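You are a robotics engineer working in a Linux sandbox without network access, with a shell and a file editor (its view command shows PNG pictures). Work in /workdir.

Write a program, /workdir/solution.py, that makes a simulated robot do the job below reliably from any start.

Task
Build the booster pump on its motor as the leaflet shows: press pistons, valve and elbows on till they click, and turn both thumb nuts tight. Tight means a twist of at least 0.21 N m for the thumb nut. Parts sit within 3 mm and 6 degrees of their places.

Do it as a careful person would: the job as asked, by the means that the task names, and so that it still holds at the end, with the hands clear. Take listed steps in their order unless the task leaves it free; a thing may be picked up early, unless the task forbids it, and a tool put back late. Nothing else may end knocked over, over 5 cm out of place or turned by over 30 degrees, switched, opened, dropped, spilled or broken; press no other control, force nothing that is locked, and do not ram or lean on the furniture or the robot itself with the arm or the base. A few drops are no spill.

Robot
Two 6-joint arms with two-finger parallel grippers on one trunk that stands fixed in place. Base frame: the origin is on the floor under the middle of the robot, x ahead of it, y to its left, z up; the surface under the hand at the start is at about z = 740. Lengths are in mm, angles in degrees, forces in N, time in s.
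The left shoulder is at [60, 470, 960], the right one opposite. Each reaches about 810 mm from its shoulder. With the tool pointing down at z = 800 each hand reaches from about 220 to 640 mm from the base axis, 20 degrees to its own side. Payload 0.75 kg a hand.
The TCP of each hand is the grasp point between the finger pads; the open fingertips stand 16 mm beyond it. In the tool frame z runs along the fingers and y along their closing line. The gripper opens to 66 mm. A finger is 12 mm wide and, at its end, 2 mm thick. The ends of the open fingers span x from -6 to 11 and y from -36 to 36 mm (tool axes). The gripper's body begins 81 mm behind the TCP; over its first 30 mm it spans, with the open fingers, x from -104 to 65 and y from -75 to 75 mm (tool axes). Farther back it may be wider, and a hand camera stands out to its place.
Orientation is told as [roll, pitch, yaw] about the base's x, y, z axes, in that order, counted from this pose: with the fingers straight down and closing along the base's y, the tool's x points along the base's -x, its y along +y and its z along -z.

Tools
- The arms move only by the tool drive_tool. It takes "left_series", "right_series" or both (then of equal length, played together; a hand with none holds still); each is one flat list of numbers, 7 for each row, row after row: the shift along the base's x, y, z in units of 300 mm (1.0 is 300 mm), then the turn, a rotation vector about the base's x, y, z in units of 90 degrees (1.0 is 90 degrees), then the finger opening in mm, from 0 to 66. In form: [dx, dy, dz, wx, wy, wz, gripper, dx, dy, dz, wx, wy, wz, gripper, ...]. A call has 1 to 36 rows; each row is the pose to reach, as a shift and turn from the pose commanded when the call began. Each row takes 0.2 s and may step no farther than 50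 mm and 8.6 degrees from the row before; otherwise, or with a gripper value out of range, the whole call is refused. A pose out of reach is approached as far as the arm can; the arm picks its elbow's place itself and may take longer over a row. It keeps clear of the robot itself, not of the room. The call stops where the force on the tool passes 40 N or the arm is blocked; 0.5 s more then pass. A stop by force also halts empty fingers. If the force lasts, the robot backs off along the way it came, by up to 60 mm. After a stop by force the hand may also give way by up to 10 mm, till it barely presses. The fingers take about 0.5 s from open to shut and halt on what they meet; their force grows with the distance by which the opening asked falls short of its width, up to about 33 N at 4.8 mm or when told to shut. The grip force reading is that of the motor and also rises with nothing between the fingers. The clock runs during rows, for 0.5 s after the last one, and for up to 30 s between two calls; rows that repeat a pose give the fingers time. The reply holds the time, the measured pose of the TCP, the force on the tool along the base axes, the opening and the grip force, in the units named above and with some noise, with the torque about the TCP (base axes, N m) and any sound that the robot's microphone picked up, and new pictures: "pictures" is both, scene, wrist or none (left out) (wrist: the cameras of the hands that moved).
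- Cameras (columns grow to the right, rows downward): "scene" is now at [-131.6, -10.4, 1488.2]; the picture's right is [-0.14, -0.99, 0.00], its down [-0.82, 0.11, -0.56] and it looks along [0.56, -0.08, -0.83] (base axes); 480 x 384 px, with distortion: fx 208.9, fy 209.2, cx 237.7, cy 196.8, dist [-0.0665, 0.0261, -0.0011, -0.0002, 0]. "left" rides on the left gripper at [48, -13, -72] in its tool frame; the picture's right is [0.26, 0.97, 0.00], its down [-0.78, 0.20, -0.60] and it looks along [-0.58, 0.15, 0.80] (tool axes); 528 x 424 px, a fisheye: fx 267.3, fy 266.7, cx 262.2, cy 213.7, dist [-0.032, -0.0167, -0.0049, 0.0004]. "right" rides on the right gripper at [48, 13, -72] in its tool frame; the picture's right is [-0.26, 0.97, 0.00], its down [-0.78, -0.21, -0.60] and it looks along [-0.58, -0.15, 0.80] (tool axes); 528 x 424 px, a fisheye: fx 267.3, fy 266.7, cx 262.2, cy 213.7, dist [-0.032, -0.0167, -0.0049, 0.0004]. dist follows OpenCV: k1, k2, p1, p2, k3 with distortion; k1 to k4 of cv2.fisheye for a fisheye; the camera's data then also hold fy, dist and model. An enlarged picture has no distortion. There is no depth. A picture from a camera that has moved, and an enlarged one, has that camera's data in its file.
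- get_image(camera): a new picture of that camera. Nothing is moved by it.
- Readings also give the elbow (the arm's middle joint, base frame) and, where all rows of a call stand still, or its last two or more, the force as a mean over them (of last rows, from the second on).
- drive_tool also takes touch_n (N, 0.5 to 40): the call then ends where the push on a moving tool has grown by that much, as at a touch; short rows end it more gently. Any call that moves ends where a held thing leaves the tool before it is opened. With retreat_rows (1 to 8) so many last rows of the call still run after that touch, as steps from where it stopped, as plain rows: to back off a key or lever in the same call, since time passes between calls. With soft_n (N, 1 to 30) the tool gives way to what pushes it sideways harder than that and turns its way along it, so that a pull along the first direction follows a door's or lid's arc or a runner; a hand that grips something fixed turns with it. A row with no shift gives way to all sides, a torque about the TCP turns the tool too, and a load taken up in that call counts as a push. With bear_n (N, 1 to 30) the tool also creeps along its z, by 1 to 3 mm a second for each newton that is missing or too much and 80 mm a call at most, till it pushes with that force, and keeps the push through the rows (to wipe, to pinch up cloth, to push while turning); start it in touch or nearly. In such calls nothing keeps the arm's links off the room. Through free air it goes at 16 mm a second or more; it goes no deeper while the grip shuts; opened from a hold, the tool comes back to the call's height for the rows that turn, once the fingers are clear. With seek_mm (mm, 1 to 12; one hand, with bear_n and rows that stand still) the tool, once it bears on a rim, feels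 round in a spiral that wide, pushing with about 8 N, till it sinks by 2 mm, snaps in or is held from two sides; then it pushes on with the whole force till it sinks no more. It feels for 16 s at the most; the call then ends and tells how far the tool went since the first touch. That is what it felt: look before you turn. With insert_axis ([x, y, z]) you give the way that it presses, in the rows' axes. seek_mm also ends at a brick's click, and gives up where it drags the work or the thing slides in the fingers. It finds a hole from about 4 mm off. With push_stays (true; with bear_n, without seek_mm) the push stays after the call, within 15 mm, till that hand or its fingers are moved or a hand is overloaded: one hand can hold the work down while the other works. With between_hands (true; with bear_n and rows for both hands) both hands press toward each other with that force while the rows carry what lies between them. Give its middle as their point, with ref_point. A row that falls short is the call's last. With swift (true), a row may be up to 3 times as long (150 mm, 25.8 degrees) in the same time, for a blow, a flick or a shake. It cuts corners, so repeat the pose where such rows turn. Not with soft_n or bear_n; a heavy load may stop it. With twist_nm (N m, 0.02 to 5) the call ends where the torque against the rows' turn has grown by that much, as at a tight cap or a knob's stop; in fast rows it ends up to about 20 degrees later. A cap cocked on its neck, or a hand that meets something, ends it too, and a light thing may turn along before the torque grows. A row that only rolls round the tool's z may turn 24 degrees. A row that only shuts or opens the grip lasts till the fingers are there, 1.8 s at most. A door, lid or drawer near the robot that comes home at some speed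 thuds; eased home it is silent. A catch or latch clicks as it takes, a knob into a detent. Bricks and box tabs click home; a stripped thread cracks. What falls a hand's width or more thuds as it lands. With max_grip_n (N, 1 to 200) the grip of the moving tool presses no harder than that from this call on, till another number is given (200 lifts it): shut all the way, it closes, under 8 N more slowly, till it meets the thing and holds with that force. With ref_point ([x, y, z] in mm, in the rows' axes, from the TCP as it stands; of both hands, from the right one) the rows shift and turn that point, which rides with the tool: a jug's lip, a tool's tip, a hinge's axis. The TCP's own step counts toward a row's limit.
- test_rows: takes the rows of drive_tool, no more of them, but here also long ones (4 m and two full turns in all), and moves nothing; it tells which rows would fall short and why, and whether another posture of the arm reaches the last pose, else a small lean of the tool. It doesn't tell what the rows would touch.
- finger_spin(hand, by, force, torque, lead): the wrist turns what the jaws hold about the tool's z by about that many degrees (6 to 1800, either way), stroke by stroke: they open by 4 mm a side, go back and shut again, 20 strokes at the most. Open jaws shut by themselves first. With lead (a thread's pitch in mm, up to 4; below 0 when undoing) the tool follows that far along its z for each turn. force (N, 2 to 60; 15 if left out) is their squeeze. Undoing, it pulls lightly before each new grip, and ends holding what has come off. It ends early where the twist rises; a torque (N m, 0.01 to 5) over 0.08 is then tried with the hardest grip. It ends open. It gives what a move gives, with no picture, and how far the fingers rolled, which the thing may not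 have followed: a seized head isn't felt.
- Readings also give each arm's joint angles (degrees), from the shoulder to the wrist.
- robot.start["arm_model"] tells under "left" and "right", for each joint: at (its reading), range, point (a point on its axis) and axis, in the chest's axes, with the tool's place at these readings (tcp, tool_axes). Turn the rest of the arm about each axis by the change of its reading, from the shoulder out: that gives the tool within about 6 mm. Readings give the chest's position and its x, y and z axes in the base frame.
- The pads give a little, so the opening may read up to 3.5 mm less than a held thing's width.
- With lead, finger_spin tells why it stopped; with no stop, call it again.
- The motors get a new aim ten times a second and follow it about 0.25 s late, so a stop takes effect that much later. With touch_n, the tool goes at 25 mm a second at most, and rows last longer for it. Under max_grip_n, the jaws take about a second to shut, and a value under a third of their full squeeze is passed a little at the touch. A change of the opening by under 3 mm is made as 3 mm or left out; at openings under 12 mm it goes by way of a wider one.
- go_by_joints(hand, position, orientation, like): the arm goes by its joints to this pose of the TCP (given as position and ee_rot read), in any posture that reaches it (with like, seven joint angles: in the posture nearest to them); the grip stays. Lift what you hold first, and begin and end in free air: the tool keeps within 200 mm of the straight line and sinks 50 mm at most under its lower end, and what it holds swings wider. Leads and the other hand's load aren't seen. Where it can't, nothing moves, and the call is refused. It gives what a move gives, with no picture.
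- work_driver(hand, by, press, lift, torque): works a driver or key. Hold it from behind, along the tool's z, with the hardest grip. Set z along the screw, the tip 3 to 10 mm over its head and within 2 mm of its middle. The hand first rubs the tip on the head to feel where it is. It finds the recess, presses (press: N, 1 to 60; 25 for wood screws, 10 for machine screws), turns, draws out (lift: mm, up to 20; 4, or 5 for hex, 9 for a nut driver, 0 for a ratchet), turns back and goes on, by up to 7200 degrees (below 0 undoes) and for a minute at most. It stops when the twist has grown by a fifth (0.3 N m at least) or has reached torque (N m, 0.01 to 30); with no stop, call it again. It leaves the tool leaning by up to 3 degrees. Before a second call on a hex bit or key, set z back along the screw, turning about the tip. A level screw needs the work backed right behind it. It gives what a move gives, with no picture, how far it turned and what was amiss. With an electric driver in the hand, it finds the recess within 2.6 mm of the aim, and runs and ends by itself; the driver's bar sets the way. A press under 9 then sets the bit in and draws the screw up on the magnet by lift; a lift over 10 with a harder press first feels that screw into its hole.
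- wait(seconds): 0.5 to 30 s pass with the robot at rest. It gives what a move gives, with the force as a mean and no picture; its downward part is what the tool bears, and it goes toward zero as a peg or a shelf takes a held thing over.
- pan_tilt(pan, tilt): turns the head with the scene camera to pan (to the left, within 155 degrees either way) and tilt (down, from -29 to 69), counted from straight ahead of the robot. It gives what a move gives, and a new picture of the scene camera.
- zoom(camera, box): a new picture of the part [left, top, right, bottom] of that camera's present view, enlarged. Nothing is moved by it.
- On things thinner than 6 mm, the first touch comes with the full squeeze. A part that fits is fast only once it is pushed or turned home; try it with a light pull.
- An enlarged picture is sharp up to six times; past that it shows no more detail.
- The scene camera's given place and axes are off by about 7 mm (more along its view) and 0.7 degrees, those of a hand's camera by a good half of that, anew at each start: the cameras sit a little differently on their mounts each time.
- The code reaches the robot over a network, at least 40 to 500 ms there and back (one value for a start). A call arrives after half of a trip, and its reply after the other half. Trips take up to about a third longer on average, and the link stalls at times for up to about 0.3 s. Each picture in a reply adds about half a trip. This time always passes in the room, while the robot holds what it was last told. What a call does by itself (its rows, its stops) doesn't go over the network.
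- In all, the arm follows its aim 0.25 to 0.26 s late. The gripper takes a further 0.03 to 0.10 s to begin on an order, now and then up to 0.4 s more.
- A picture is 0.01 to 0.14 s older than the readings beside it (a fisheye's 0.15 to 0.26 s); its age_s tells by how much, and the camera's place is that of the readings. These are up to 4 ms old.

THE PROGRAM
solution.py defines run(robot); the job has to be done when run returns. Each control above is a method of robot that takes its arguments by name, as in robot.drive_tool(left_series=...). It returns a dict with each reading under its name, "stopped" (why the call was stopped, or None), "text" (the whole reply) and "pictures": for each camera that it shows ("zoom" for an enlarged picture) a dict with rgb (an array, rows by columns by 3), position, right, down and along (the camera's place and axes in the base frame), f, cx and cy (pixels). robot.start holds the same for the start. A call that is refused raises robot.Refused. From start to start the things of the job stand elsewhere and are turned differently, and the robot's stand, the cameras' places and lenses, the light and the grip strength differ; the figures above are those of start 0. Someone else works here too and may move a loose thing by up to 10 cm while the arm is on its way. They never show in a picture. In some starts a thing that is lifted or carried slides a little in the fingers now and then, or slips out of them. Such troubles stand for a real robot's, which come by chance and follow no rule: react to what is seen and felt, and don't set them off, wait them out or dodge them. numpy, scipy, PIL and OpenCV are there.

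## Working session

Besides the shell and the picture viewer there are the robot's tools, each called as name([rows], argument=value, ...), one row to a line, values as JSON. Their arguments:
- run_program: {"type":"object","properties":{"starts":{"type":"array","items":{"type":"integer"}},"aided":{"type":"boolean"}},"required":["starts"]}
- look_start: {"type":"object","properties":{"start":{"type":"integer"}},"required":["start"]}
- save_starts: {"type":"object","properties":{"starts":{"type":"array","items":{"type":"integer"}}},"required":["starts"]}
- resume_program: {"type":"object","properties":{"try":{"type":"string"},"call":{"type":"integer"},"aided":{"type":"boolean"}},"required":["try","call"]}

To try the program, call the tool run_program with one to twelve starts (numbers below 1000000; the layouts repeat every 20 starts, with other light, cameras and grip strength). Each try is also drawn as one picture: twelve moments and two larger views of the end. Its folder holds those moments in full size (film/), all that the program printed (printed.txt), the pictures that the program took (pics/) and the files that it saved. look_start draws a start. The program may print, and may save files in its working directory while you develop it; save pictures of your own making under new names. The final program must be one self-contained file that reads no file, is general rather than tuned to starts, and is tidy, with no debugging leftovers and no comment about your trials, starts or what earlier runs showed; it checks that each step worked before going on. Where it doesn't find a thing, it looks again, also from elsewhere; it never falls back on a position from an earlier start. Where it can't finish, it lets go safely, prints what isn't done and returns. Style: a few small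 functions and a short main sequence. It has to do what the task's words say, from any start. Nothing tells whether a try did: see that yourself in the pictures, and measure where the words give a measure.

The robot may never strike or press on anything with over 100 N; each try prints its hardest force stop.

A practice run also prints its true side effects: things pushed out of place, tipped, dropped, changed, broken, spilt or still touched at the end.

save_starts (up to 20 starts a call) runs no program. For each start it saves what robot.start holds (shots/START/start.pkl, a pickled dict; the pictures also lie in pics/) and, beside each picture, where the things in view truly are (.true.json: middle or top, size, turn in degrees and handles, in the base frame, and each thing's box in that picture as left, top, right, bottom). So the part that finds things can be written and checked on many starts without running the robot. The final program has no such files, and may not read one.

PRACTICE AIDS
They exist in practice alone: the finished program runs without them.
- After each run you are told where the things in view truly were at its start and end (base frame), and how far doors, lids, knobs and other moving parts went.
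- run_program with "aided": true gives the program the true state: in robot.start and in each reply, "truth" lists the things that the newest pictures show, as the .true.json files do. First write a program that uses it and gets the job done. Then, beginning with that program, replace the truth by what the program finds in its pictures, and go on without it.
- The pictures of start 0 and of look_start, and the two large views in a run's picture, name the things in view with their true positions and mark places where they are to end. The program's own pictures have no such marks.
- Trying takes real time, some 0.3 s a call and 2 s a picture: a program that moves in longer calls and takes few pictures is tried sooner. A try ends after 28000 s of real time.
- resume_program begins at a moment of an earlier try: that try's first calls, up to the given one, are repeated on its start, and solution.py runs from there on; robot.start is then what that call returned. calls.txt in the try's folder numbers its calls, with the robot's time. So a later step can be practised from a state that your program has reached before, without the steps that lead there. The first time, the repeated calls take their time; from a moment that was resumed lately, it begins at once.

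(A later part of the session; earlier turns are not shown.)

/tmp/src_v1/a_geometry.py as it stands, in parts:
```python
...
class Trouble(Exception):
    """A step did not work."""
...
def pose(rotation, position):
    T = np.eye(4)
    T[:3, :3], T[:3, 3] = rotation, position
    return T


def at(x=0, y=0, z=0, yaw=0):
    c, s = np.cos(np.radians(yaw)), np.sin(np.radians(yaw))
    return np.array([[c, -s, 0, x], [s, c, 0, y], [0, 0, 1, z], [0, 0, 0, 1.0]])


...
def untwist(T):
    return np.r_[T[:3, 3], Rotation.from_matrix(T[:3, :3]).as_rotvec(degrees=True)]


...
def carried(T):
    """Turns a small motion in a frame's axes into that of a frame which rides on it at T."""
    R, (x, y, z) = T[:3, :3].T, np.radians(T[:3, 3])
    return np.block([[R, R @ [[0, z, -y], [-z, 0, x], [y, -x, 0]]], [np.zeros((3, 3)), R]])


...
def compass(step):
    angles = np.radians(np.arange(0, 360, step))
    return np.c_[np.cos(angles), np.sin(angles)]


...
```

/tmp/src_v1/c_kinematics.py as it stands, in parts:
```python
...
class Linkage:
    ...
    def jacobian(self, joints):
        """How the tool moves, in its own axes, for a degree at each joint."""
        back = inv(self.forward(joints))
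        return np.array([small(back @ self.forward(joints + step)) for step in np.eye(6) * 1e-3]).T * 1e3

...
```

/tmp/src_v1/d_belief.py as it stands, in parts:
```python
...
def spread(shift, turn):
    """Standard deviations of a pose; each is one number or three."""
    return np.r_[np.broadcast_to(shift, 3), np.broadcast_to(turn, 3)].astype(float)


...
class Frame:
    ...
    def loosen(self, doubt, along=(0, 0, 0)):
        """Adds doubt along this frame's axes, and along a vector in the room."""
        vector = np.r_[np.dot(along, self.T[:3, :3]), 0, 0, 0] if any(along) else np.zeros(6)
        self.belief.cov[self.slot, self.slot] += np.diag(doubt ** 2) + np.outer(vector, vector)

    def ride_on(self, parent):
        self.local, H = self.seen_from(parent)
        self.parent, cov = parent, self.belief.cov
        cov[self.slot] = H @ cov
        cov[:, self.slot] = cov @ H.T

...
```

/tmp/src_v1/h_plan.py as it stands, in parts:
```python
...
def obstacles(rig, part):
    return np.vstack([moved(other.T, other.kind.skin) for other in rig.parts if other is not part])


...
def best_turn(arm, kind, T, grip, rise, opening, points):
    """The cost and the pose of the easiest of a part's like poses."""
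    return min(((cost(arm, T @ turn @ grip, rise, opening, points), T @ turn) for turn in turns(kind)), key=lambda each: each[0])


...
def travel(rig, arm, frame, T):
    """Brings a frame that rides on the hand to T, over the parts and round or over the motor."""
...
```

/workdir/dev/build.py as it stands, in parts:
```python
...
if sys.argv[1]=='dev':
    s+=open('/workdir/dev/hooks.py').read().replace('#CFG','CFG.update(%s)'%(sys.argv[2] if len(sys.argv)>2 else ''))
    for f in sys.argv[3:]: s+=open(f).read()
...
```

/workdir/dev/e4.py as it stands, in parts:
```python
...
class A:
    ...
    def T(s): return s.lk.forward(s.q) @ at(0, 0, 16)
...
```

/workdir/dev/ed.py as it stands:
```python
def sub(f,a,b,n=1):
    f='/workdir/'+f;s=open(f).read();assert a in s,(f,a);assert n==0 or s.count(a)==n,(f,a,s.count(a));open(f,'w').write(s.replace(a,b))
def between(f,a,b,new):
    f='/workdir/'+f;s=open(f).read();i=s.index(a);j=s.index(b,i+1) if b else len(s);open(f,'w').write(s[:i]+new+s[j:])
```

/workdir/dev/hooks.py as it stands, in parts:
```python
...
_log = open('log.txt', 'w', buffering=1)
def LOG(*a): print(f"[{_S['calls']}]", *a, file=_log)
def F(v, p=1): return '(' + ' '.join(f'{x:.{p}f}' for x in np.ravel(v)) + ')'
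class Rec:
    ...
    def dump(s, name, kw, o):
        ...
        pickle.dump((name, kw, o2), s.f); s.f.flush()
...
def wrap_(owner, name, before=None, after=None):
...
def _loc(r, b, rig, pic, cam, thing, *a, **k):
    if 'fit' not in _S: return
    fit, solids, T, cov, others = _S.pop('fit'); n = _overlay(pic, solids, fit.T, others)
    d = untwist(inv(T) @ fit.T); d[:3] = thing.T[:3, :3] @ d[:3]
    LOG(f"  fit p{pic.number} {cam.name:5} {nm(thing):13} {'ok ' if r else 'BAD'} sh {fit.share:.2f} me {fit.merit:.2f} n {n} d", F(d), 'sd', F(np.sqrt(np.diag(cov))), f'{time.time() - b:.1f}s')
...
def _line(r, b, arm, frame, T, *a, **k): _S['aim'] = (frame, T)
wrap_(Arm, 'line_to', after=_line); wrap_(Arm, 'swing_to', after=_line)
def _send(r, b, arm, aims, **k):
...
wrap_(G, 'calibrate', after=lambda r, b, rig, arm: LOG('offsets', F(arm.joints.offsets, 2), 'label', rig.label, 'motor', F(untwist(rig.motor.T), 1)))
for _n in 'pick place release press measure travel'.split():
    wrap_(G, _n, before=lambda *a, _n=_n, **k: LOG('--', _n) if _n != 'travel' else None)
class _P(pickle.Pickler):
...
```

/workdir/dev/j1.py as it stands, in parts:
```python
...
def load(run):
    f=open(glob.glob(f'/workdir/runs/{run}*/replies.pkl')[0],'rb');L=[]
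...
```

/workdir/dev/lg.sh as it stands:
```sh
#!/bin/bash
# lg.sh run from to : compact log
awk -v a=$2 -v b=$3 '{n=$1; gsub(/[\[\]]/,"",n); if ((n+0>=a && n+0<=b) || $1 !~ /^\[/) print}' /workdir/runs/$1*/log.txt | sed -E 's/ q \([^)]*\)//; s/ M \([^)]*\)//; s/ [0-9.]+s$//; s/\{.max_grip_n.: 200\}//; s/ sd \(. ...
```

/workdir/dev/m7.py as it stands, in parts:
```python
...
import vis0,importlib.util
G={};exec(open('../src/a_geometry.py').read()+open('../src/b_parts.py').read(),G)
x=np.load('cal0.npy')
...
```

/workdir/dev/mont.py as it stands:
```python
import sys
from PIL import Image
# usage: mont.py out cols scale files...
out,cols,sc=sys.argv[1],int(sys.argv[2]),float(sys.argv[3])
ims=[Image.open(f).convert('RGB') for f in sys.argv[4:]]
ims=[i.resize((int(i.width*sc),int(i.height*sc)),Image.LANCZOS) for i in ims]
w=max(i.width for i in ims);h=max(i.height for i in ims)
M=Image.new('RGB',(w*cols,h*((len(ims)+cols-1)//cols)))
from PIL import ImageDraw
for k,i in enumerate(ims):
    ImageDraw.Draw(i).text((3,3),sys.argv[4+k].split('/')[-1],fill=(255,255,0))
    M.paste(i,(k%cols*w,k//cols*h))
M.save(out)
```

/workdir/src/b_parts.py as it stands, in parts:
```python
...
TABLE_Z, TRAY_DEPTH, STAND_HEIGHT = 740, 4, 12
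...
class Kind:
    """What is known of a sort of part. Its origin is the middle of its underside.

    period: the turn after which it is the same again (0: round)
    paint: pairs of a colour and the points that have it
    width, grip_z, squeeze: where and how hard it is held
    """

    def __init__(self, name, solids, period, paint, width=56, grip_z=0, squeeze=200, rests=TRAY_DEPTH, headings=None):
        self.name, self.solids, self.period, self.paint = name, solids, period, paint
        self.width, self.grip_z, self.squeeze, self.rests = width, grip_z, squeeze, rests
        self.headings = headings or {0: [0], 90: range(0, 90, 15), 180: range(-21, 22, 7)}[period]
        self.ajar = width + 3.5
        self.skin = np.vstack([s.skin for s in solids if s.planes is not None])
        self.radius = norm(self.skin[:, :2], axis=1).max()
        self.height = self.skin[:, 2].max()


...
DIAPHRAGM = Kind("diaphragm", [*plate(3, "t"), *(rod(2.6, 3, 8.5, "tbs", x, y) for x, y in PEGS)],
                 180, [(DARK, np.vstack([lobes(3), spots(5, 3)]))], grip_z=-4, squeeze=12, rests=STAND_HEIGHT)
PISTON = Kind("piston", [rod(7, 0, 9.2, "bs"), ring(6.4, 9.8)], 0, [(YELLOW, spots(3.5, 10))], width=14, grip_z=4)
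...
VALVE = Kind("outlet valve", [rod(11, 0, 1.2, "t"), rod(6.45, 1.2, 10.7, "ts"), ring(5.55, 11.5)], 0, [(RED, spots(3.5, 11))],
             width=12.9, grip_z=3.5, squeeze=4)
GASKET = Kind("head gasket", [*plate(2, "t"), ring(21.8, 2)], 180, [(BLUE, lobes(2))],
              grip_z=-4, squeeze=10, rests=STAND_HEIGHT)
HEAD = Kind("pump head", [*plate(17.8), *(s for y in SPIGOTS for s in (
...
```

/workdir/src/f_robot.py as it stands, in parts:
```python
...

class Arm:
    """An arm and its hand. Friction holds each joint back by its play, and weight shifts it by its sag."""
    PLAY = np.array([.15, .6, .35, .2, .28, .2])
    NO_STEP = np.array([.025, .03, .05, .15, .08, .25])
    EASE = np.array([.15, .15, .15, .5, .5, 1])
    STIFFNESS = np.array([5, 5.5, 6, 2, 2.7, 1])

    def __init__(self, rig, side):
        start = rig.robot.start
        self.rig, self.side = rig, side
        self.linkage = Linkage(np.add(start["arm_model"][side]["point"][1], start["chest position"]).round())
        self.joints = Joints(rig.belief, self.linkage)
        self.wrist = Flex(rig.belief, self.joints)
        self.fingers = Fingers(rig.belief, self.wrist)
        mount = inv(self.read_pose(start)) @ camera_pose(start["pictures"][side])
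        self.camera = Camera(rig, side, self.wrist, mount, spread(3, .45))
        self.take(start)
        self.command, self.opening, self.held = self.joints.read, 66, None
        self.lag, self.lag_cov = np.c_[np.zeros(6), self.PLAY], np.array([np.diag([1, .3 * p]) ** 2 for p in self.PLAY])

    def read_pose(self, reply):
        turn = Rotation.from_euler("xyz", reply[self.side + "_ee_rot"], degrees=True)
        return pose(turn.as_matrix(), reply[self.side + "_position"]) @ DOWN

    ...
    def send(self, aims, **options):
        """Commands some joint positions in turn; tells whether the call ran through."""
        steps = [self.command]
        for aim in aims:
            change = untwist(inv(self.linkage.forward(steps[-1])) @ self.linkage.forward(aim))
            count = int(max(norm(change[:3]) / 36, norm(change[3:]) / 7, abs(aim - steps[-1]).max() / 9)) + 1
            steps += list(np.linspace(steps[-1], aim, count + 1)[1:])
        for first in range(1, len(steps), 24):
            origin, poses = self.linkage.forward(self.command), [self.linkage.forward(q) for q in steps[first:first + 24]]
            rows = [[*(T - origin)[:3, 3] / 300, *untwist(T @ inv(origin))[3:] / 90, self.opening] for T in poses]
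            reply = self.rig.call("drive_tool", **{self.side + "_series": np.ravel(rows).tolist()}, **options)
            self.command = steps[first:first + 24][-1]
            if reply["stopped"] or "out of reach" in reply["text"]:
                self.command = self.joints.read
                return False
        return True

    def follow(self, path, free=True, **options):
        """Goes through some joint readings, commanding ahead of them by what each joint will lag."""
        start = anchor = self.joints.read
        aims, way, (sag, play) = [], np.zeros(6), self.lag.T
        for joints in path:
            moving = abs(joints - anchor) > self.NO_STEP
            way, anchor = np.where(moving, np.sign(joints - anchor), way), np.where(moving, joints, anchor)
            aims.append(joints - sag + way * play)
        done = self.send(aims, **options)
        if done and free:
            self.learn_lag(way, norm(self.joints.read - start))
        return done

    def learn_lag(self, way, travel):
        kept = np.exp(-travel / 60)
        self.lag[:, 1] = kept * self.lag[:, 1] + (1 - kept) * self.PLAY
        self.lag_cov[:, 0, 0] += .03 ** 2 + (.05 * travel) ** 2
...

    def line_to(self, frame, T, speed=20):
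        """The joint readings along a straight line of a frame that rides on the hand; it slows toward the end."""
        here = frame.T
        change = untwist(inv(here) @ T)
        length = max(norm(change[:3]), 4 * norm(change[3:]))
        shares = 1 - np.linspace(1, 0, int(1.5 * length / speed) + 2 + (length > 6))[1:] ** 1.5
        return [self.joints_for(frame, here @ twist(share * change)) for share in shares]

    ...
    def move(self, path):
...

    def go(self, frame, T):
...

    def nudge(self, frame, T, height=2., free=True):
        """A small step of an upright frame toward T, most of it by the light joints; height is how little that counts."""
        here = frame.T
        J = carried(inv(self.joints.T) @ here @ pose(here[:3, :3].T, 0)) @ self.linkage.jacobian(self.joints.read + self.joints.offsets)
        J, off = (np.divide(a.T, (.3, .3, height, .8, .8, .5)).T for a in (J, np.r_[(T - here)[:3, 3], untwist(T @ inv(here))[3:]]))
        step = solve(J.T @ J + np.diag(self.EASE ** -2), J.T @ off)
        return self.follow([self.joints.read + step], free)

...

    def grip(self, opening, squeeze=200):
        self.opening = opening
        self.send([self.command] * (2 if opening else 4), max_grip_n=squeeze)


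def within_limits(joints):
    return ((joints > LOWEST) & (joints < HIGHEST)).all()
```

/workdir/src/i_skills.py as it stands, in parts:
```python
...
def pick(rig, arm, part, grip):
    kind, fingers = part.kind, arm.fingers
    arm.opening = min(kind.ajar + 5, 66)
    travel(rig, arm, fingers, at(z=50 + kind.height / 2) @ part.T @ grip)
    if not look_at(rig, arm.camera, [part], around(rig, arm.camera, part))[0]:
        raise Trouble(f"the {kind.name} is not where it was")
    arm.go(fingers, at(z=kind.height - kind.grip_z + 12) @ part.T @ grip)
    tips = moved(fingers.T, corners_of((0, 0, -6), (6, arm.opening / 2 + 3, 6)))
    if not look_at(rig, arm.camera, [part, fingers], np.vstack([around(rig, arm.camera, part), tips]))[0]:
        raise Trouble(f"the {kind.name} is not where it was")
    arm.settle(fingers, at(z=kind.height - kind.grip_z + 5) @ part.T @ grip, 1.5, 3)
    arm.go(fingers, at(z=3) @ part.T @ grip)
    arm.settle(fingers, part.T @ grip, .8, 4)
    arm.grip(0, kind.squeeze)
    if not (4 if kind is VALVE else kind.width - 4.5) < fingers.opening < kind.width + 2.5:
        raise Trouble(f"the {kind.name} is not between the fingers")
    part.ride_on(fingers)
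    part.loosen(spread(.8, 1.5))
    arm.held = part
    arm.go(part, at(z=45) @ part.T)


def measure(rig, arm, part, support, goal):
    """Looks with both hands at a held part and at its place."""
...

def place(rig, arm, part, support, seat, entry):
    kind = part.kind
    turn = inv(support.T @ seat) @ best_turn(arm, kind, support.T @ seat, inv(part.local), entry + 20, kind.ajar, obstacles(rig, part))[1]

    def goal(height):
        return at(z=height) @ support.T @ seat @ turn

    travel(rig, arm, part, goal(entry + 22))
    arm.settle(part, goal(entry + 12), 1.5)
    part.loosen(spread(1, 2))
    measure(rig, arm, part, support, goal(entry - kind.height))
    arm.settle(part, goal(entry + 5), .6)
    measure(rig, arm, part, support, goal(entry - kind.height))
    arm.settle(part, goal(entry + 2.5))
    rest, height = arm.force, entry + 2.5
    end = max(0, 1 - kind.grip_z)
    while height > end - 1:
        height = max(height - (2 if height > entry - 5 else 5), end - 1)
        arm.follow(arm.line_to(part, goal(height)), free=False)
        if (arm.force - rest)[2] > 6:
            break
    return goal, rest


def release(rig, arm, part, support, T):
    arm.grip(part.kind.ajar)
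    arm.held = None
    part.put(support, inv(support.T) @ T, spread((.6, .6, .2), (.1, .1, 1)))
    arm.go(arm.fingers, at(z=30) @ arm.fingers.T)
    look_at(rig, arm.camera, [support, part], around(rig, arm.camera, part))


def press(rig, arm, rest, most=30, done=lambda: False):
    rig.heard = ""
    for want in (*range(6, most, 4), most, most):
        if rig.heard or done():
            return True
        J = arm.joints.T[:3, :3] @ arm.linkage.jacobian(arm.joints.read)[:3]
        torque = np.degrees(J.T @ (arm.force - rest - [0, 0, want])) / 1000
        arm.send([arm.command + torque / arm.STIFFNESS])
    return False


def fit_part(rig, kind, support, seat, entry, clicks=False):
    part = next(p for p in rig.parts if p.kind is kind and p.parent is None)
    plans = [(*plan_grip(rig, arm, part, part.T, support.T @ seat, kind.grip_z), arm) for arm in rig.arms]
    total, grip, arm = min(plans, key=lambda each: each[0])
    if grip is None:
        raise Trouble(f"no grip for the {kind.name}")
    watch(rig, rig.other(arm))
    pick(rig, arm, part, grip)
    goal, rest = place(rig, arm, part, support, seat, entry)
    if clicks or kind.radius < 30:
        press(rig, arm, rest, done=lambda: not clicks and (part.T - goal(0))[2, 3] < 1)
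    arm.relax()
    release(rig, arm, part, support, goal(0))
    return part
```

run_program(starts=[0])

```text
start 0: the program ran to its end; ended at 293 s after 172 calls; force stops 0; side effects: none; picture: runs/027_start0/film.png
truly, at the start (base frame, mm): pump motor middle [400.0, 9.0, 832.0], turned -31.0 degrees; cam bearing middle [345.0, -252.0, 750.0], turned 2.0 degrees; wobble plate middle [484.0, -285.0, 752.0], turned 2.0 degrees; drive housing middle [312.0, 335.0, 754.0], turned 1.0 degrees; diaphragm middle [314.0, 231.0, 756.0], turned 1.0 degrees; valve plate middle [438.0, 337.0, 754.0], turned 1.0 degrees; head gasket middle [440.0, 233.0, 753.0], turned 1.0 degrees; pump head middle [452.0, -212.0, 762.0], turned 2.0 degrees; piston middle [293.0, -202.0, 749.0], turned -88.0 degrees; piston middle [295.0, -254.0, 749.0], turned -88.0 degrees; piston middle [297.0, -306.0, 749.0], turned -88.0 degrees; piston middle [299.0, -358.0, 749.0], turned -88.0 degrees; outlet valve middle [343.0, -200.0, 750.0], turned -88.0 degrees; thumb nut middle [347.0, -304.0, 751.0], turned 92.0 degrees; pump elbow middle [410.0, -293.0, 761.0], turned -88.0 degrees; thumb nut middle [349.0, -356.0, 751.0], turned 92.0 degrees
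truly, at the end (base frame, mm): pump motor middle [400.0, 9.0, 832.0], turned -31.0 degrees; cam bearing middle [345.0, -252.0, 750.0], turned 2.0 degrees; wobble plate middle [484.0, -285.0, 752.0], turned 2.0 degrees; drive housing middle [312.0, 335.0, 754.0], turned 1.0 degrees; diaphragm middle [314.0, 231.0, 756.0], turned 1.0 degrees; valve plate middle [438.0, 337.0, 754.0], turned 1.0 degrees; head gasket middle [440.0, 233.0, 753.0], turned 1.0 degrees; pump head middle [452.0, -212.0, 762.0], turned 2.0 degrees; piston middle [293.0, -202.0, 749.0], turned -88.0 degrees; piston middle [295.0, -254.0, 749.0], turned -88.0 degrees; piston middle [297.0, -306.0, 749.0], turned -88.0 degrees; outlet valve middle [343.0, -200.0, 750.0], turned -88.0 degrees; thumb nut middle [347.0, -304.0, 751.0], turned 92.0 degrees; pump elbow middle [410.0, -293.0, 761.0], turned -88.0 degrees; thumb nut middle [349.0, -356.0, 751.0], turned 92.0 degrees; pump elbow middle [442.0, -350.0, 761.0], turned -88.0 degrees
```

```bash
cd /workdir && cat > dev/e4a.py <<'E'
import pickle,numpy as np,sys
from lib import *
np.set_printoptions(precision=2,suppress=True,linewidth=220)
o=pickle.load(open(glob.glob(f'/workdir/runs/{sys.argv[1]}*/out.pkl')[0],'rb'))
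for i,(n,d,E) in enumerate(o):
    h=[45,37,35.5][i*3//len(o)];E=(E@at(yaw=h)[:3,:3])[1:]
    print(n,d.round(1),'sd',E[:,0].std(0,ddof=1),'| step1',(E[:,1]-E[:,0]).mean(0),(E[:,1]-E[:,0]).std(0,ddof=1),'| step2',(E[:,2]-E[:,0]).mean(0),(E[:,2]-E[:,0]).std(0,ddof=1))
E
cd dev; python3 e4a.py 027
```

```text
vert [ 0.  -1.2 -3.1  0.   4.2 -0. ] sd [0.3  0.66 1.88] | step1 [-0.16  0.13 -1.67] [0.33 0.15 0.59] | step2 [-0.12  0.14 -3.2 ] [0.49 0.29 1.07]
all [-0.7 -2.1 -1.2  2.   2.   3. ] sd [0.09 0.45 0.43] | step1 [-0.06  0.19 -2.82] [0.46 0.47 1.1 ] | step2 [ 0.19 -0.3  -4.93] [0.54 0.66 0.71]
allfast [-0.7 -2.1 -1.2  2.   2.   3. ] sd [0.7  0.71 0.48] | step1 [ 0.   -0.06 -3.52] [0.14 0.5  0.79] | step2 [-0.13 -0.09 -5.82] [0.61 0.71 0.76]
vert [ 0.  -3.3 -1.2 -1.1  4.4  1.5] sd [0.31 0.52 0.52] | step1 [ 0.07 -0.06 -2.24] [0.61 0.15 0.56] | step2 [-0.12 -0.04 -4.76] [0.68 0.16 0.53]
all [-1.  -4.3  0.7  2.   2.   3. ] sd [0.43 0.43 0.69] | step1 [ 0.71 -0.3  -2.11] [0.68 0.29 0.64] | step2 [ 0.78 -0.54 -4.42] [0.7 0.4 0.7]
allfast [-1.  -4.3  0.7  2.   2.   3. ] sd [1.42 0.39 0.55] | step1 [ 0.1  -0.25 -2.69] [1.06 0.29 1.02] | step2 [ 0.26 -0.28 -4.74] [1.53 0.42 1.29]
vert [ 0.  -2.3 -2.   3.   3.9 -3.5] sd [0.4  0.75 0.4 ] | step1 [-0.16 -0.   -2.5 ] [0.73 0.22 0.44] | step2 [-0.09  0.07 -4.78] [0.54 0.32 0.74]
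all [-0.  -2.8 -0.7  2.   2.   3. ] sd [0.93 0.49 0.9 ] | step1 [ 0.06 -0.14 -2.72] [0.72 0.4  0.79] | step2 [ 0.1  -0.08 -4.86] [0.82 0.7  0.59]
allfast [-0.  -2.8 -0.7  2.   2.   3. ] sd [0.53 1.21 0.53] | step1 [-0.19 -0.17 -3.11] [0.38 0.5  0.96] | step2 [-0.47 -0.08 -5.9 ] [0.54 0.42 0.92]
```

```bash
cd /workdir; ls runs/021_start0/film; python3 dev/mont.py /tmp/m.png 2 1.0 runs/021_start0/fit_0542.jpg $(ls runs/021_start0/film/* | tail -1) runs/021_start0/fit_0535.jpg runs/021_start0/fit_0511.jpg
```

```text
00_713s.png
01_713s.png
02_750s.png
03_750s.png
04_750s.png
05_750s.png
06_792s.png
07_792s.png
08_792s.png
09_792s.png
10_813s.png
11_813s.png
```

View /tmp/m.png

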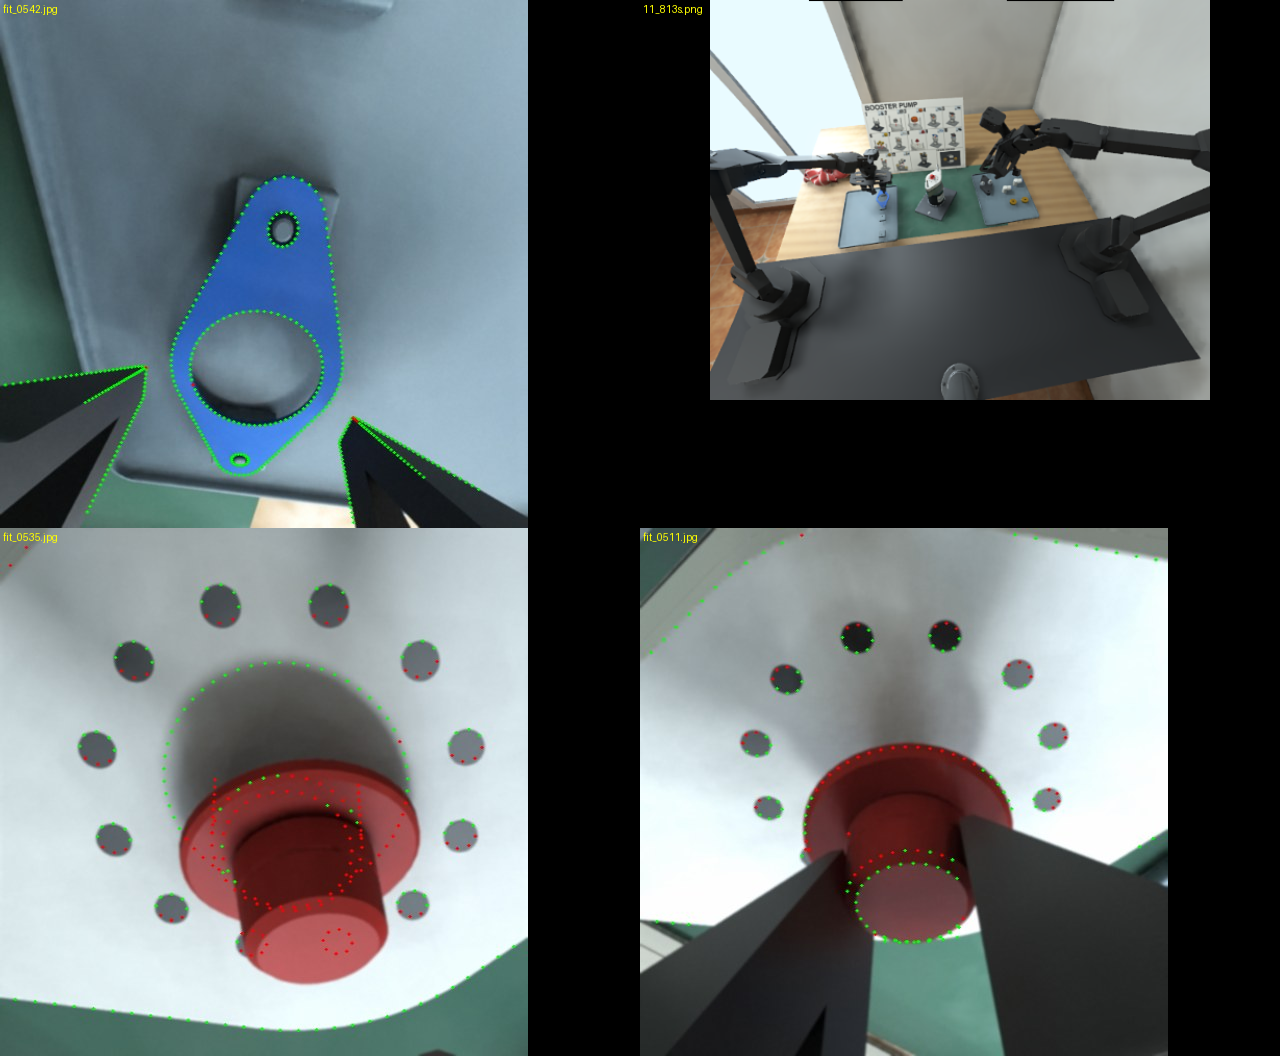

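```bash
cd /workdir && cp -r src /tmp/src_v2 && cd dev && python3 - <<'E'
from ed import *
f='src/f_robot.py'
between(f,'class Arm:','    def __init__(self, rig, side)','''class Arm:
    """An arm and its hand. Each joint trails its command by a lead, and by its play against the way it last went."""
    PLAY = np.array([.09, .4, .2, .12, .16, .12])
    NO_STEP = np.array([.03, .04, .06, .1, .08, .25])
    EASE = np.array([.12, .2, .12, .5, .5, 1])
    STIFFNESS = np.array([5, 5.5, 6, 2, 2.7, 1])

''')
between(f,'        self.command, self.opening, self.held','    def read_pose','''        self.command = self.aim = self.joints.read
        self.lead = self.way = np.zeros(6)
        self.opening, self.held = 66, None

''')
between(f,'    def follow(','    def line_to','''    def follow(self, path, free=True, **options):
        """Goes through some joint readings. In free air it learns the lead anew."""
        aims = []
        for joints in path:
            moving = abs(joints - self.aim) > self.NO_STEP
            self.way, self.aim = np.where(moving, np.sign(joints - self.aim), self.way), np.where(moving, joints, self.aim)
            aims.append(joints + self.lead + self.way * self.PLAY)
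        done = self.send(aims, **options)
        if done and free:
            self.learn_lead()
        return done

    def learn_lead(self):
        self.aim, self.lead = self.joints.read, self.command - self.joints.read - self.way * self.PLAY

''')
sub(f,'''                self.command = self.joints.read
''','''                self.command = self.aim = self.joints.read
''')
between(f,'    def nudge(','    def grip(','''    def nudge(self, frame, T, height=1.):
        """A small step of an upright frame toward T, most of it by the light joints; height is how little that counts."""
        here = frame.T
        J = carried(inv(self.joints.T) @ here @ pose(here[:3, :3].T, 0)) @ self.linkage.jacobian(self.joints.read + self.joints.offsets)
        off = np.r_[(T - here)[:3, 3], untwist(T @ inv(here))[3:]]
        J, off = (np.divide(a.T, (.3, .3, height, 1.2, 1.2, .6)).T for a in (J, off))
        self.move([self.joints.read + solve(J.T @ J + np.diag(self.EASE ** -2), J.T @ off)])

    def settle(self, frame, T, within, tries=4):
        """Corrects till a frame that rides on the hand is at T; its height counts less."""
        for _ in range(tries):
            aside = (frame.T - T)[:3, 3]
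            if max(norm(aside[:2]) / within, abs(aside[2]) / (.6 + within), norm(untwist(inv(T) @ frame.T)[3:]) / 1.5) < 1:
                return
            self.nudge(frame, T, .6)

    def bear(self, rest, load):
        """A step toward pressing straight down with a load; rest is the force read in free air."""
        J = self.joints.T[:3, :3] @ self.linkage.jacobian(self.joints.read)[:3]
        self.send([self.command + np.degrees(J.T @ (self.force - rest - [0, 0, load])) / 1000 / self.STIFFNESS])

    def relax(self, rest):
        for _ in range(3):
            if norm(self.force - rest) > 4:
                self.bear(rest, 0)
        self.learn_lead()

''')
f='src/b_parts.py'
sub(f,'width=56, grip_z=0, squeeze=200, rests=TRAY_DEPTH, headings=None)','width=56, grip_z=0, shut=0, rests=TRAY_DEPTH, headings=None)')
sub(f,'self.width, self.grip_z, self.squeeze, self.rests = width, grip_z, squeeze, rests','self.width, self.grip_z, self.shut, self.rests = width, grip_z, shut, rests')
sub(f,'width, grip_z, squeeze: where and how hard it is held','width, grip_z, shut: where it is held, and the opening to ask for')
sub(f,'grip_z=-4, squeeze=12,','grip_z=-4,');sub(f,'grip_z=-4, squeeze=10,','grip_z=-4,');sub(f,'squeeze=4)','shut=8.5)')
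between('src/f_robot.py','    def grip(','def within_limits','''    def grip(self, opening):
        self.opening = opening
        self.send([self.command] * 3)


''')
f='src/i_skills.py'
between(f,'    arm.settle(fingers, at(z=kind.height','    part.ride_on(fingers)','''    arm.settle(fingers, at(z=kind.height - kind.grip_z + 6) @ part.T @ grip, 2, 3)
    arm.go(fingers, at(z=1) @ part.T @ grip)
    arm.settle(fingers, part.T @ grip, 1)
    arm.grip(kind.shut)
    if not (kind.shut or kind.width) - 4.5 < fingers.opening < kind.width + 2.5:
        raise Trouble(f"the {kind.name} is not between the fingers")
''')
between(f,'def place(','def release(','''def enter(arm, part, goal, entry):
    """Lowers a held part lightly, centred over its goal; tells whether it sank below the height of the entry."""
    rest, blocked = arm.force, 0
    for _ in range(16):
        *aside, height = (part.T - goal)[:3, 3]
        load = (arm.force - rest)[2]
        blocked += load > 4 and height < entry + 3
        if height < entry - 2.5 or blocked > 2:
            break
        sink = min(.7 * (5.5 - load), 2.5) if norm(aside) < .7 or height < entry else .3
        arm.nudge(part, at(z=min(height - sink, entry + 2.5)) @ goal, .5)
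    return height < entry - 2.5


def slide(arm, part, goal, end, rest):
    """Lowers a part along what guides it, to the height end or till it meets something."""
    height = (part.T - goal)[2, 3]
    while height > end - 1 and (arm.force - rest)[2] < 6:
        height = max(height - np.clip((height - end) / 2, 4, 10), end - 1)
        arm.follow(arm.line_to(part, at(z=height) @ goal), free=False)


def place(rig, arm, part, support, seat, entry):
    kind = part.kind
    turn = inv(support.T @ seat) @ best_turn(arm, kind, support.T @ seat, inv(part.local), entry + 20, kind.ajar, obstacles(rig, part))[1]

    def goal(height):
        return at(z=height) @ support.T @ seat @ turn

    travel(rig, arm, part, goal(entry + 26))
    part.loosen(spread(1, 2))
    for aside in [(0, 0)] * 2 + list(1.2 * compass(90)):
        for height in (15, 7):
            arm.go(part, goal(entry + height))
            arm.settle(part, goal(entry + height), 2.5)
            measure(rig, arm, part, support, goal(entry - kind.height))
        rest = arm.force
        if enter(arm, part, at(*aside) @ goal(0), entry):
            slide(arm, part, goal(0), max(0, 1 - kind.grip_z), rest)
            return goal, rest
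        part.loosen(spread(.5, 1.5))
    raise Trouble(f"the {kind.name} does not go on")


''')
between(f,'        J = arm.joints.T[:3, :3]','    return False','''        arm.bear(rest, want)
''')
sub(f,'arm.relax()','arm.relax(rest)')
h='dev/hooks.py'
sub(h,"for _n in 'pick place","for _n in 'enter slide pick place")
sub(h,"wrap_(Arm, 'line_to', after=_line);","wrap_(Arm, 'nudge', before=lambda arm, frame, T, *a: _line(0, 0, arm, frame, T)); wrap_(Arm, 'line_to', after=_line);")
sub(h,"    d = untwist(inv(T) @ fit.T);","    if r and hasattr(thing, 'kind'): _P(_fits).dump((pic.number, thing.kind, fit.T, fit.share, others)); _fits.flush()\n    d = untwist(inv(T) @ fit.T);")
sub(h,"def LOG(","_fits = open('fits.pkl', 'wb')\ndef LOG(")
E
cat > x1.py <<'E'
def pre(rig):
    for a in rig.arms:
        a.way = np.zeros(6); a.learn_lead()
E
cd .. && python3 dev/build.py dev "stop=12,resume=('017_start0',9)" dev/x0.py dev/x1.py
```

```text
(no output)
```

resume_program(try="017_start0", call=482)

```text
start 0: the program ran to its end; ended at 873 s after 109 calls; force stops 0; side effects: none; picture: runs/028_start0/film.png
truly, at the start (base frame, mm): pump motor middle [400.0, 9.0, 832.0], turned -31.0 degrees; cam bearing middle [345.0, -252.0, 750.0], turned 2.0 degrees; wobble plate middle [484.0, -285.0, 752.0], turned 2.0 degrees; drive housing middle [312.0, 335.0, 754.0], turned 1.0 degrees; diaphragm middle [314.0, 231.0, 756.0], turned 1.0 degrees; valve plate middle [438.0, 337.0, 754.0], turned 1.0 degrees; head gasket middle [440.0, 233.0, 753.0], turned 1.0 degrees; pump head middle [452.0, -212.0, 762.0], turned 2.0 degrees; piston middle [293.0, -202.0, 749.0], turned -88.0 degrees; piston middle [295.0, -254.0, 749.0], turned -88.0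 degrees; piston middle [297.0, -306.0, 749.0], turned -88.0 degrees; piston middle [299.0, -358.0, 749.0], turned -88.0 degrees; outlet valve middle [343.0, -200.0, 750.0], turned -88.0 degrees; thumb nut middle [347.0, -304.0, 751.0], turned 92.0 degrees; pump elbow middle [410.0, -293.0, 761.0], turned -88.0 degrees; thumb nut middle [349.0, -356.0, 751.0], turned 92.0 degrees
truly, at the end (base frame, mm): pump motor middle [400.0, 9.0, 832.0], turned -31.0 degrees; drive housing middle [401.0, 10.0, 862.0], turned -31.0 degrees; diaphragm middle [400.0, 10.0, 876.0], turned -31.0 degrees; valve plate middle [400.0, 10.0, 885.0], turned -31.0 degrees; head gasket middle [439.0, 68.0, 750.0], turned -30.0 degrees; pump head middle [400.0, 9.0, 910.0], turned -31.0 degrees; outlet valve middle [400.0, 10.0, 896.0], turned -122.0 degrees; thumb nut middle [347.0, -304.0, 751.0], turned 92.0 degrees; pump elbow middle [410.0, -293.0, 761.0], turned -88.0 degrees; thumb nut middle [349.0, -356.0, 751.0], turned 92.0 degrees; pump elbow middle [442.0, -350.0, 761.0], turned -88.0 degrees; pump leaflet middle [683.0, 62.0, 873.0], turned -92.0 degrees; pump plate tray middle [374.0, 286.0, 748.0], turned -89.0 degrees; pump fittings tray middle [394.0, -277.0, 748.0], turned -88.0 degrees
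```

```bash
cd /workdir && dev/lg.sh 028 490 760 130 | grep -v "^\[[0-9]*\]       " | grep -v "fit.*motor" | sed -E 's/ to \([^)]*\)//; s/ t[0-9]+//'
```

```text
[490] R Fingers err (-0.0 -0.1 -0.3) rot (-0.2 -0.2 -0.1) F (-0.9 -0.2 0.2) g 20.9 
[491] R Fingers err (-1.7 -0.6 1.7) rot (-0.3 0.2 0.1) F (0.1 0.1 1.1) g 20.9 
[492] R Fingers err (-0.1 -0.0 0.1) rot (0.0 0.2 -0.2) F (-0.3 -0.1 1.0) g 20.9 
[493] R tips (347.4 -195.3 747.6) F (-0.4 0.2 2.0) g 8.7 
[494] R outlet valve err (1.2 -1.5 -4.6) rot (-0.2 0.1 -0.0) F (0.0 0.1 -2.1) g 8.7 
[494] -- place
[495] R outlet valve err (0.6 0.4 1.0) rot (-0.1 0.0 -0.0) F (-0.1 -0.2 -1.9) g 8.7 
[496] R outlet valve err (3.6 2.4 -4.5) rot (-0.8 -1.3 -0.1) F (-3.8 -6.0 -1.6) g 8.7 
[497] R outlet valve err (-1.1 0.2 -8.0) rot (-0.6 0.4 -0.4) F (3.1 4.2 -0.4) g 8.7 
[498] R outlet valve err (-1.3 -0.3 -1.2) rot (0.0 0.2 0.1) F (3.8 5.7 0.5) g 9.9 
[498] -- measure
[500]   fit p499 right outlet valve  ok  sh 0.64 me 0.64 n 58 d (-0.5 -0.1 0.2 -0.6 0.4 -0.0)
[500]   fit p499 right valve plate   ok  sh 0.71 me 0.70 n 126 d (0.0 0.2 0.4 -0.1 -0.1 -0.0)
[500]   fit p500 left  outlet valve  ok  sh 0.81 me 0.81 n 47 d (-0.0 -0.2 -0.1 0.0 -1.0 -0.1)
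[500]   fit p500 left  valve plate   ok  sh 0.76 me 0.73 n 250 d (0.3 0.4 0.6 -0.1 0.1 -0.1)
[501] R outlet valve err (0.3 0.0 0.5) rot (-0.2 -0.2 -0.1) F (4.4 6.0 0.6) g 11.8 
[501] -- measure
[503]   fit p502 right outlet valve  ok  sh 0.86 me 0.85 n 71 d (-0.0 -0.2 0.2 0.1 0.0 -0.0)
[503]   fit p502 right valve plate   ok  sh 0.59 me 0.59 n 93 d (-0.4 0.1 0.2 -0.0 0.0 0.0)
[503]   fit p503 left  outlet valve  ok  sh 0.83 me 0.82 n 48 d (0.4 0.4 -0.4 0.1 -0.3 0.1)
[503]   fit p503 left  valve plate   ok  sh 0.81 me 0.78 n 225 d (-0.1 -0.3 0.4 0.0 0.0 -0.1)
[503] -- enter
[504] R outlet valve err (1.0 0.5 3.6) rot (0.0 -0.4 0.1) F (1.2 2.4 1.9) g 11.8 
[505] R outlet valve err (-0.7 -0.6 2.9) rot (-0.4 0.1 0.1) F (-0.8 -1.0 -0.4) g 11.8 
[506] R outlet valve err (-0.5 -0.6 0.0) rot (-0.4 0.2 0.1) F (-0.4 -0.3 -0.2) g 11.8 
[507] R outlet valve err (0.3 -0.2 0.2) rot (-0.2 0.1 0.1) F (-1.7 -0.9 -0.3) g 11.8 
[508] R outlet valve err (0.7 0.5 2.5) rot (-0.0 0.0 0.0) F (-1.5 -2.2 0.5) g 11.8 
[509] R outlet valve err (-0.9 -0.8 -2.7) rot (-0.5 0.6 -0.2) F (-2.4 -4.3 -1.1) g 11.8 
[510] R outlet valve err (0.1 0.6 2.3) rot (-0.1 0.4 -0.2) F (-1.6 -2.0 0.4) g 11.8 
[511] R outlet valve err (0.7 1.3 2.2) rot (-0.0 0.2 0.2) F (-2.1 -2.4 2.2) g 11.8 
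[512] R outlet valve err (0.4 0.3 1.1) rot (-0.3 0.4 -0.1) F (-0.2 -0.3 0.9) g 11.8 
[512] -- slide
[513] R outlet valve err (0.3 0.1 1.9) rot (-0.2 -0.2 0.2) F (2.3 3.4 4.4) g 11.8 
[514] R outlet valve err (0.3 0.1 2.3) rot (-0.2 -0.3 0.0) F (2.9 3.2 4.5) g 11.8 
[514] -- press
[515] R tips (405.1 14.9 894.3) F (1.5 4.9 5.8) g 11.8 
[516] R tips (404.5 14.1 894.4) F (4.9 6.6 10.1) g 11.8 
[517] R tips (404.1 13.7 894.5) F (1.6 2.0 8.3) g 11.8 
[518] KEY heard snap
[518] R tips (404.0 13.8 893.4) F (5.0 8.4 17.6) g 12.2 
[519] R tips (403.9 14.0 893.2) F (3.0 5.0 4.8) g 11.8 
[520] R tips (403.7 14.0 893.3) F (3.0 3.6 0.2) g 11.8 
[520] -- release
[521] R tips (402.6 13.8 893.2) F (4.3 6.6 5.9) g 16.0 
[522] R Fingers err (-4.9 -2.4 -11.1) rot (-1.3 1.6 0.1) F (-1.0 -0.7 -1.4) g 16.0 
[523]   fit p523 right valve plate   ok  sh 0.60 me 0.59 n 87 d (-0.6 0.6 -0.5 0.0 -0.1 -0.0)
[523]   fit p523 right outlet valve  ok  sh 0.89 me 0.89 n 118 d (-0.1 -0.1 0.2 -0.0 -0.0 -0.0)
[523] ==== checkpoint 10 real
[523] ==== step 10 head gasket
[523] plan left head gasket 4.3 lean 10
[523] plan right head gasket inf 
[524] R Fingers err (0.5 1.7 1.0) rot (-0.0 0.0 0.1) F (-1.0 -1.6 -1.2) g 16.0 
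[525] R Fingers err (-0.4 -1.4 4.7) rot (0.6 -0.3 -0.6) F (1.6 3.4 0.9) g 16.0 
[525] -- pick
[526] L Fingers err (-6.2 1.6 0.8) rot (0.5 -0.8 -0.6) F (-3.4 2.2 0.5) g 63.8 
[527] L Fingers err (0.6 -0.8 -0.6) rot (0.1 -0.2 0.2) F (-3.3 1.0 1.1) g 63.8 
[528]   fit p528 left  head gasket   ok  sh 0.99 me 0.99 n 229 d (-0.4 -0.3 -0.7 -0.1 0.0 0.0)
[529] L Fingers err (2.5 -1.9 2.1) rot (-0.3 -0.2 -0.1) F (0.6 -0.1 1.4) g 63.8 
[530]   fit p530 left  head gasket   ok  sh 1.00 me 0.99 n 229 d (0.1 -0.2 0.3 -0.0 -0.1 -0.1)
[530]   fit p530 left  Fingers       ok  sh 0.98 me 0.97 n 165 d (-0.1 -0.0 0.1 -0.0 -0.0 -0.0)
[531] L Fingers err (-0.3 0.1 1.3) rot (-0.1 0.3 -0.0) F (-0.2 -0.8 1.3) g 63.8 
[532] L Fingers err (-0.8 0.2 -0.7) rot (-0.1 0.4 -0.2) F (0.3 0.1 2.5) g 63.8 
[533] L tips (440.6 239.9 747.3) F (1.3 -1.3 2.3) g 54.3 
[534] L head gasket err (-2.3 2.1 -6.3) rot (0.8 0.6 0.5) F (-1.1 1.0 -2.4) g 28.1 
[534] -- place
[535] L head gasket err (-0.7 0.8 -1.0) rot (0.1 0.2 0.2) F (0.9 1.5 -2.4) g 28.1 
[536] L head gasket err (1.8 -0.9 2.7) rot (-0.4 -0.0 0.2) F (-4.8 5.8 -1.7) g 28.1 
[537] L head gasket err (1.6 -1.7 0.6) rot (-0.3 -0.4 0.0) F (3.0 -4.6 0.9) g 28.1 
[537] -- measure
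[539]   fit p538 left  head gasket   BAD sh 0.20 me 0.20 n 172 d (-1.6 -0.7 0.3 0.5 0.2 1.6)
[539]   fit p539 right head gasket   BAD sh 0.39 me 0.35 n 154 d (-0.1 -1.6 -3.8 -4.5 1.9 -2.0)
[540] L head gasket err (-0.3 -0.3 1.5) rot (0.1 0.0 0.1) F (2.7 -4.0 1.6) g 28.1 
[540] -- measure
[542]   fit p541 left  head gasket   BAD sh 0.25 me 0.23 n 174 d (-1.2 -2.0 -0.7 -1.4 -3.0 0.6)
[542]   fit p542 right head gasket   BAD sh 0.34 me 0.32 n 186 d (-0.2 -1.0 -2.1 -2.3 3.4 -1.8)
[542] -- enter
[543] L head gasket err (-0.3 0.2 3.6) rot (0.1 -0.1 0.0) F (-1.7 0.5 3.4) g 28.1 
[544] L head gasket err (-0.4 0.3 3.5) rot (0.1 0.0 0.0) F (-1.5 1.9 8.5) g 28.1 
[545] L head gasket err (-0.2 0.2 3.4) rot (0.1 0.0 -0.1) F (-2.9 3.3 11.9) g 28.1 
[546] L head gasket err (0.1 -0.1 3.3) rot (-0.0 -0.1 -0.1) F (-4.1 4.7 17.6) g 28.1 
[547] L head gasket err (0.2 -0.1 3.3) rot (-0.0 -0.1 -0.1) F (-3.4 4.2 16.6) g 28.1 
[548] L head gasket err (0.3 -0.3 3.2) rot (-0.1 -0.2 -0.2) F (-4.0 4.9 20.3) g 28.1 
[549] L head gasket err (0.3 -0.3 3.2) rot (-0.1 -0.2 -0.1) F (-3.1 4.1 20.3) g 28.1 
[550] L head gasket err (0.3 -0.4 3.2) rot (-0.1 -0.2 -0.1) F (-6.7 8.5 19.7) g 28.1 
[551] L head gasket err (0.4 -0.4 3.1) rot (-0.1 -0.2 -0.1) F (-5.5 7.2 20.5) g 28.1 
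[552] L head gasket err (1.0 -1.1 -0.3) rot (-0.2 -0.2 0.2) F (-1.9 3.1 23.0) g 28.9 
[553] L head gasket err (0.9 0.1 -9.8) rot (0.8 0.4 -0.2) F (-0.1 -0.4 13.9) g 27.4 
[553] -- slide
[554] STOPPED stopped in row 1 (left hand): the held thing left the tool; the commanded pose is now the measured one
[554] TEXT stopped in row 1 (left hand): the held thing left the tool; the commanded pose is now the measured one
[554] L tips (398.8 18.2 895.9) F (1.0 0.2 -0.2) g 11.8 
[555] L tips (398.8 18.3 895.9) F (1.7 -2.8 0.9) g 11.8 
[555] -- release
[556] L tips (399.7 21.1 895.6) F (-1.0 1.7 0.2) g 60.0 
[557] L Fingers err (2.0 1.5 -0.4) rot (0.4 0.1 0.1) F (0.1 0.7 -2.0) g 60.0 
[558]   fit p558 left  head gasket   ok  sh 0.64 me 0.60 n 218 d (-0.8 0.5 -1.1 -0.0 0.1 0.1)
[558] ==== checkpoint 11 real
[558] ==== step 11 pump head
[558] plan left pump head inf 
[558] plan right pump head 6.2 lean 25
[559] KEY heard thud
[559] TEXT heard: thud
[559] L Fingers err (0.5 0.2 1.0) rot (-0.1 -0.1 0.1) F (-5.5 6.1 -1.9) g 60.0 
[560] L Fingers err (1.3 -0.8 5.1) rot (-0.3 0.3 -0.3) F (2.1 -1.9 0.9) g 60.0 
[560] -- pick
[561] R Fingers err (-6.4 -3.3 -1.9) rot (-0.3 0.2 -0.4) F (-1.7 -1.1 1.2) g 65.0 
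[562]   fit p562 right pump head     ok  sh 0.82 me 0.82 n 356 d (-0.0 -0.4 0.5 -0.1 0.2 -0.2)
[563] R Fingers err (-0.3 -0.6 -0.2) rot (-0.5 0.2 -0.3) F (-2.2 -1.1 0.5) g 65.0 
[564]   fit p564 right pump head     ok  sh 0.80 me 0.80 n 345 d (-0.1 0.2 0.1 0.0 0.0 -0.0)
[564]   fit p564 right Fingers       ok  sh 0.91 me 0.91 n 168 d (-0.0 -0.1 0.0 -0.0 0.0 0.0)
[565] R Fingers err (-0.0 -0.5 0.9) rot (-0.4 0.5 0.2) F (-3.1 -1.9 0.5) g 65.0 
[566] R Fingers err (0.5 0.1 2.0) rot (0.4 -0.1 -0.3) F (1.1 0.5 1.9) g 65.0 
[567] R Fingers err (0.2 0.1 0.6) rot (0.4 -0.3 0.0) F (-0.2 0.4 1.7) g 65.0 
[568] R tips (458.7 -206.2 751.4) F (0.5 -1.3 4.2) g 54.7 
[569] R pump head err (-2.3 -0.4 -7.2) rot (-0.4 0.7 0.3) F (-0.5 0.8 -3.9) g 54.7 
[569] -- place
[570] R pump head err (-0.4 0.6 0.4) rot (-0.0 0.2 0.3) F (0.1 0.0 -3.3) g 54.7 
[571] R pump head err (3.2 4.1 -2.6) rot (-1.1 0.6 1.5) F (-1.9 -3.4 -1.6) g 54.7 
[572] R pump head err (-3.2 -3.8 -9.5) rot (-1.0 0.8 -0.3) F (4.3 7.6 0.2) g 54.7 
[573] R pump head err (-0.2 0.3 -0.1) rot (0.8 -0.4 -0.1) F (1.0 1.8 -2.8) g 54.7 
[573] -- measure
[575]   fit p574 right pump head     ok  sh 0.71 me 0.71 n 333 d (0.6 -0.4 0.2 0.1 -0.3 0.3)
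[575]   fit p575 left  pump head     ok  sh 0.82 me 0.82 n 211 d (0.1 -0.1 1.2 0.1 -0.1 -0.1)
[576] R pump head err (0.4 0.6 11.1) rot (1.0 -0.8 -0.0) F (-1.2 -2.1 -1.3) g 54.7 
[577] R pump head err (0.1 -0.4 0.2) rot (-0.0 0.2 0.1) F (-0.3 -2.5 -0.4) g 54.7 
[577] -- measure
[579]   fit p578 right pump head     ok  sh 0.70 me 0.70 n 333 d (0.0 -0.0 -0.1 -0.0 -0.0 0.0)
[579]   fit p579 left  pump head     ok  sh 0.82 me 0.72 n 218 d (-0.2 -0.1 -1.7 0.0 0.0 -0.0)
[579] -- enter
[580] R pump head err (-0.3 -0.3 -2.9) rot (-0.4 0.4 0.2) F (-0.7 -0.8 1.1) g 54.7 
[581] R pump head err (0.1 0.4 1.2) rot (-0.3 0.4 0.0) F (-2.6 -3.5 -1.2) g 54.7 
[582] R pump head err (-0.2 -0.4 -0.0) rot (-0.4 0.5 -0.1) F (0.1 2.2 0.2) g 54.7 
[582] -- slide
[583] R pump head err (-0.3 -0.6 -6.3) rot (-0.6 0.2 0.2) F (4.4 9.0 0.7) g 54.7 
[584] R pump head err (-0.4 -0.5 -4.7) rot (-0.3 0.1 0.2) F (2.9 6.7 1.1) g 54.7 
[585] R pump head err (-0.7 -0.3 -2.8) rot (-0.2 0.1 0.2) F (3.0 5.3 0.5) g 54.7 
[586] R pump head err (-0.6 -0.5 -0.7) rot (-0.2 0.1 0.2) F (2.2 5.3 2.6) g 54.7 
[587] R pump head err (-0.4 -0.5 1.1) rot (-0.2 -0.1 0.1) F (1.8 5.4 6.7) g 54.7 
[588] R tips (405.1 15.8 898.3) F (-1.6 -4.0 -1.6) g 54.7 
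[588] -- release
[589] R tips (403.0 18.4 898.9) F (1.1 0.4 -1.8) g 60.0 
[590] R Fingers err (-2.1 6.0 2.0) rot (0.7 -0.3 0.6) F (-0.1 0.9 -1.7) g 59.7 
[591]   fit p591 right pump head     ok  sh 0.75 me 0.75 n 328 d (0.2 -0.0 -0.4 -0.0 0.0 0.3)
[591] ==== checkpoint 12 real
```

```bash
cd /workdir && python3 dev/mont.py /tmp/m.png 3 0.85 runs/028_start0/fit_05{38,39,42,58,78,91}.jpg
```

```text
(no output)
```

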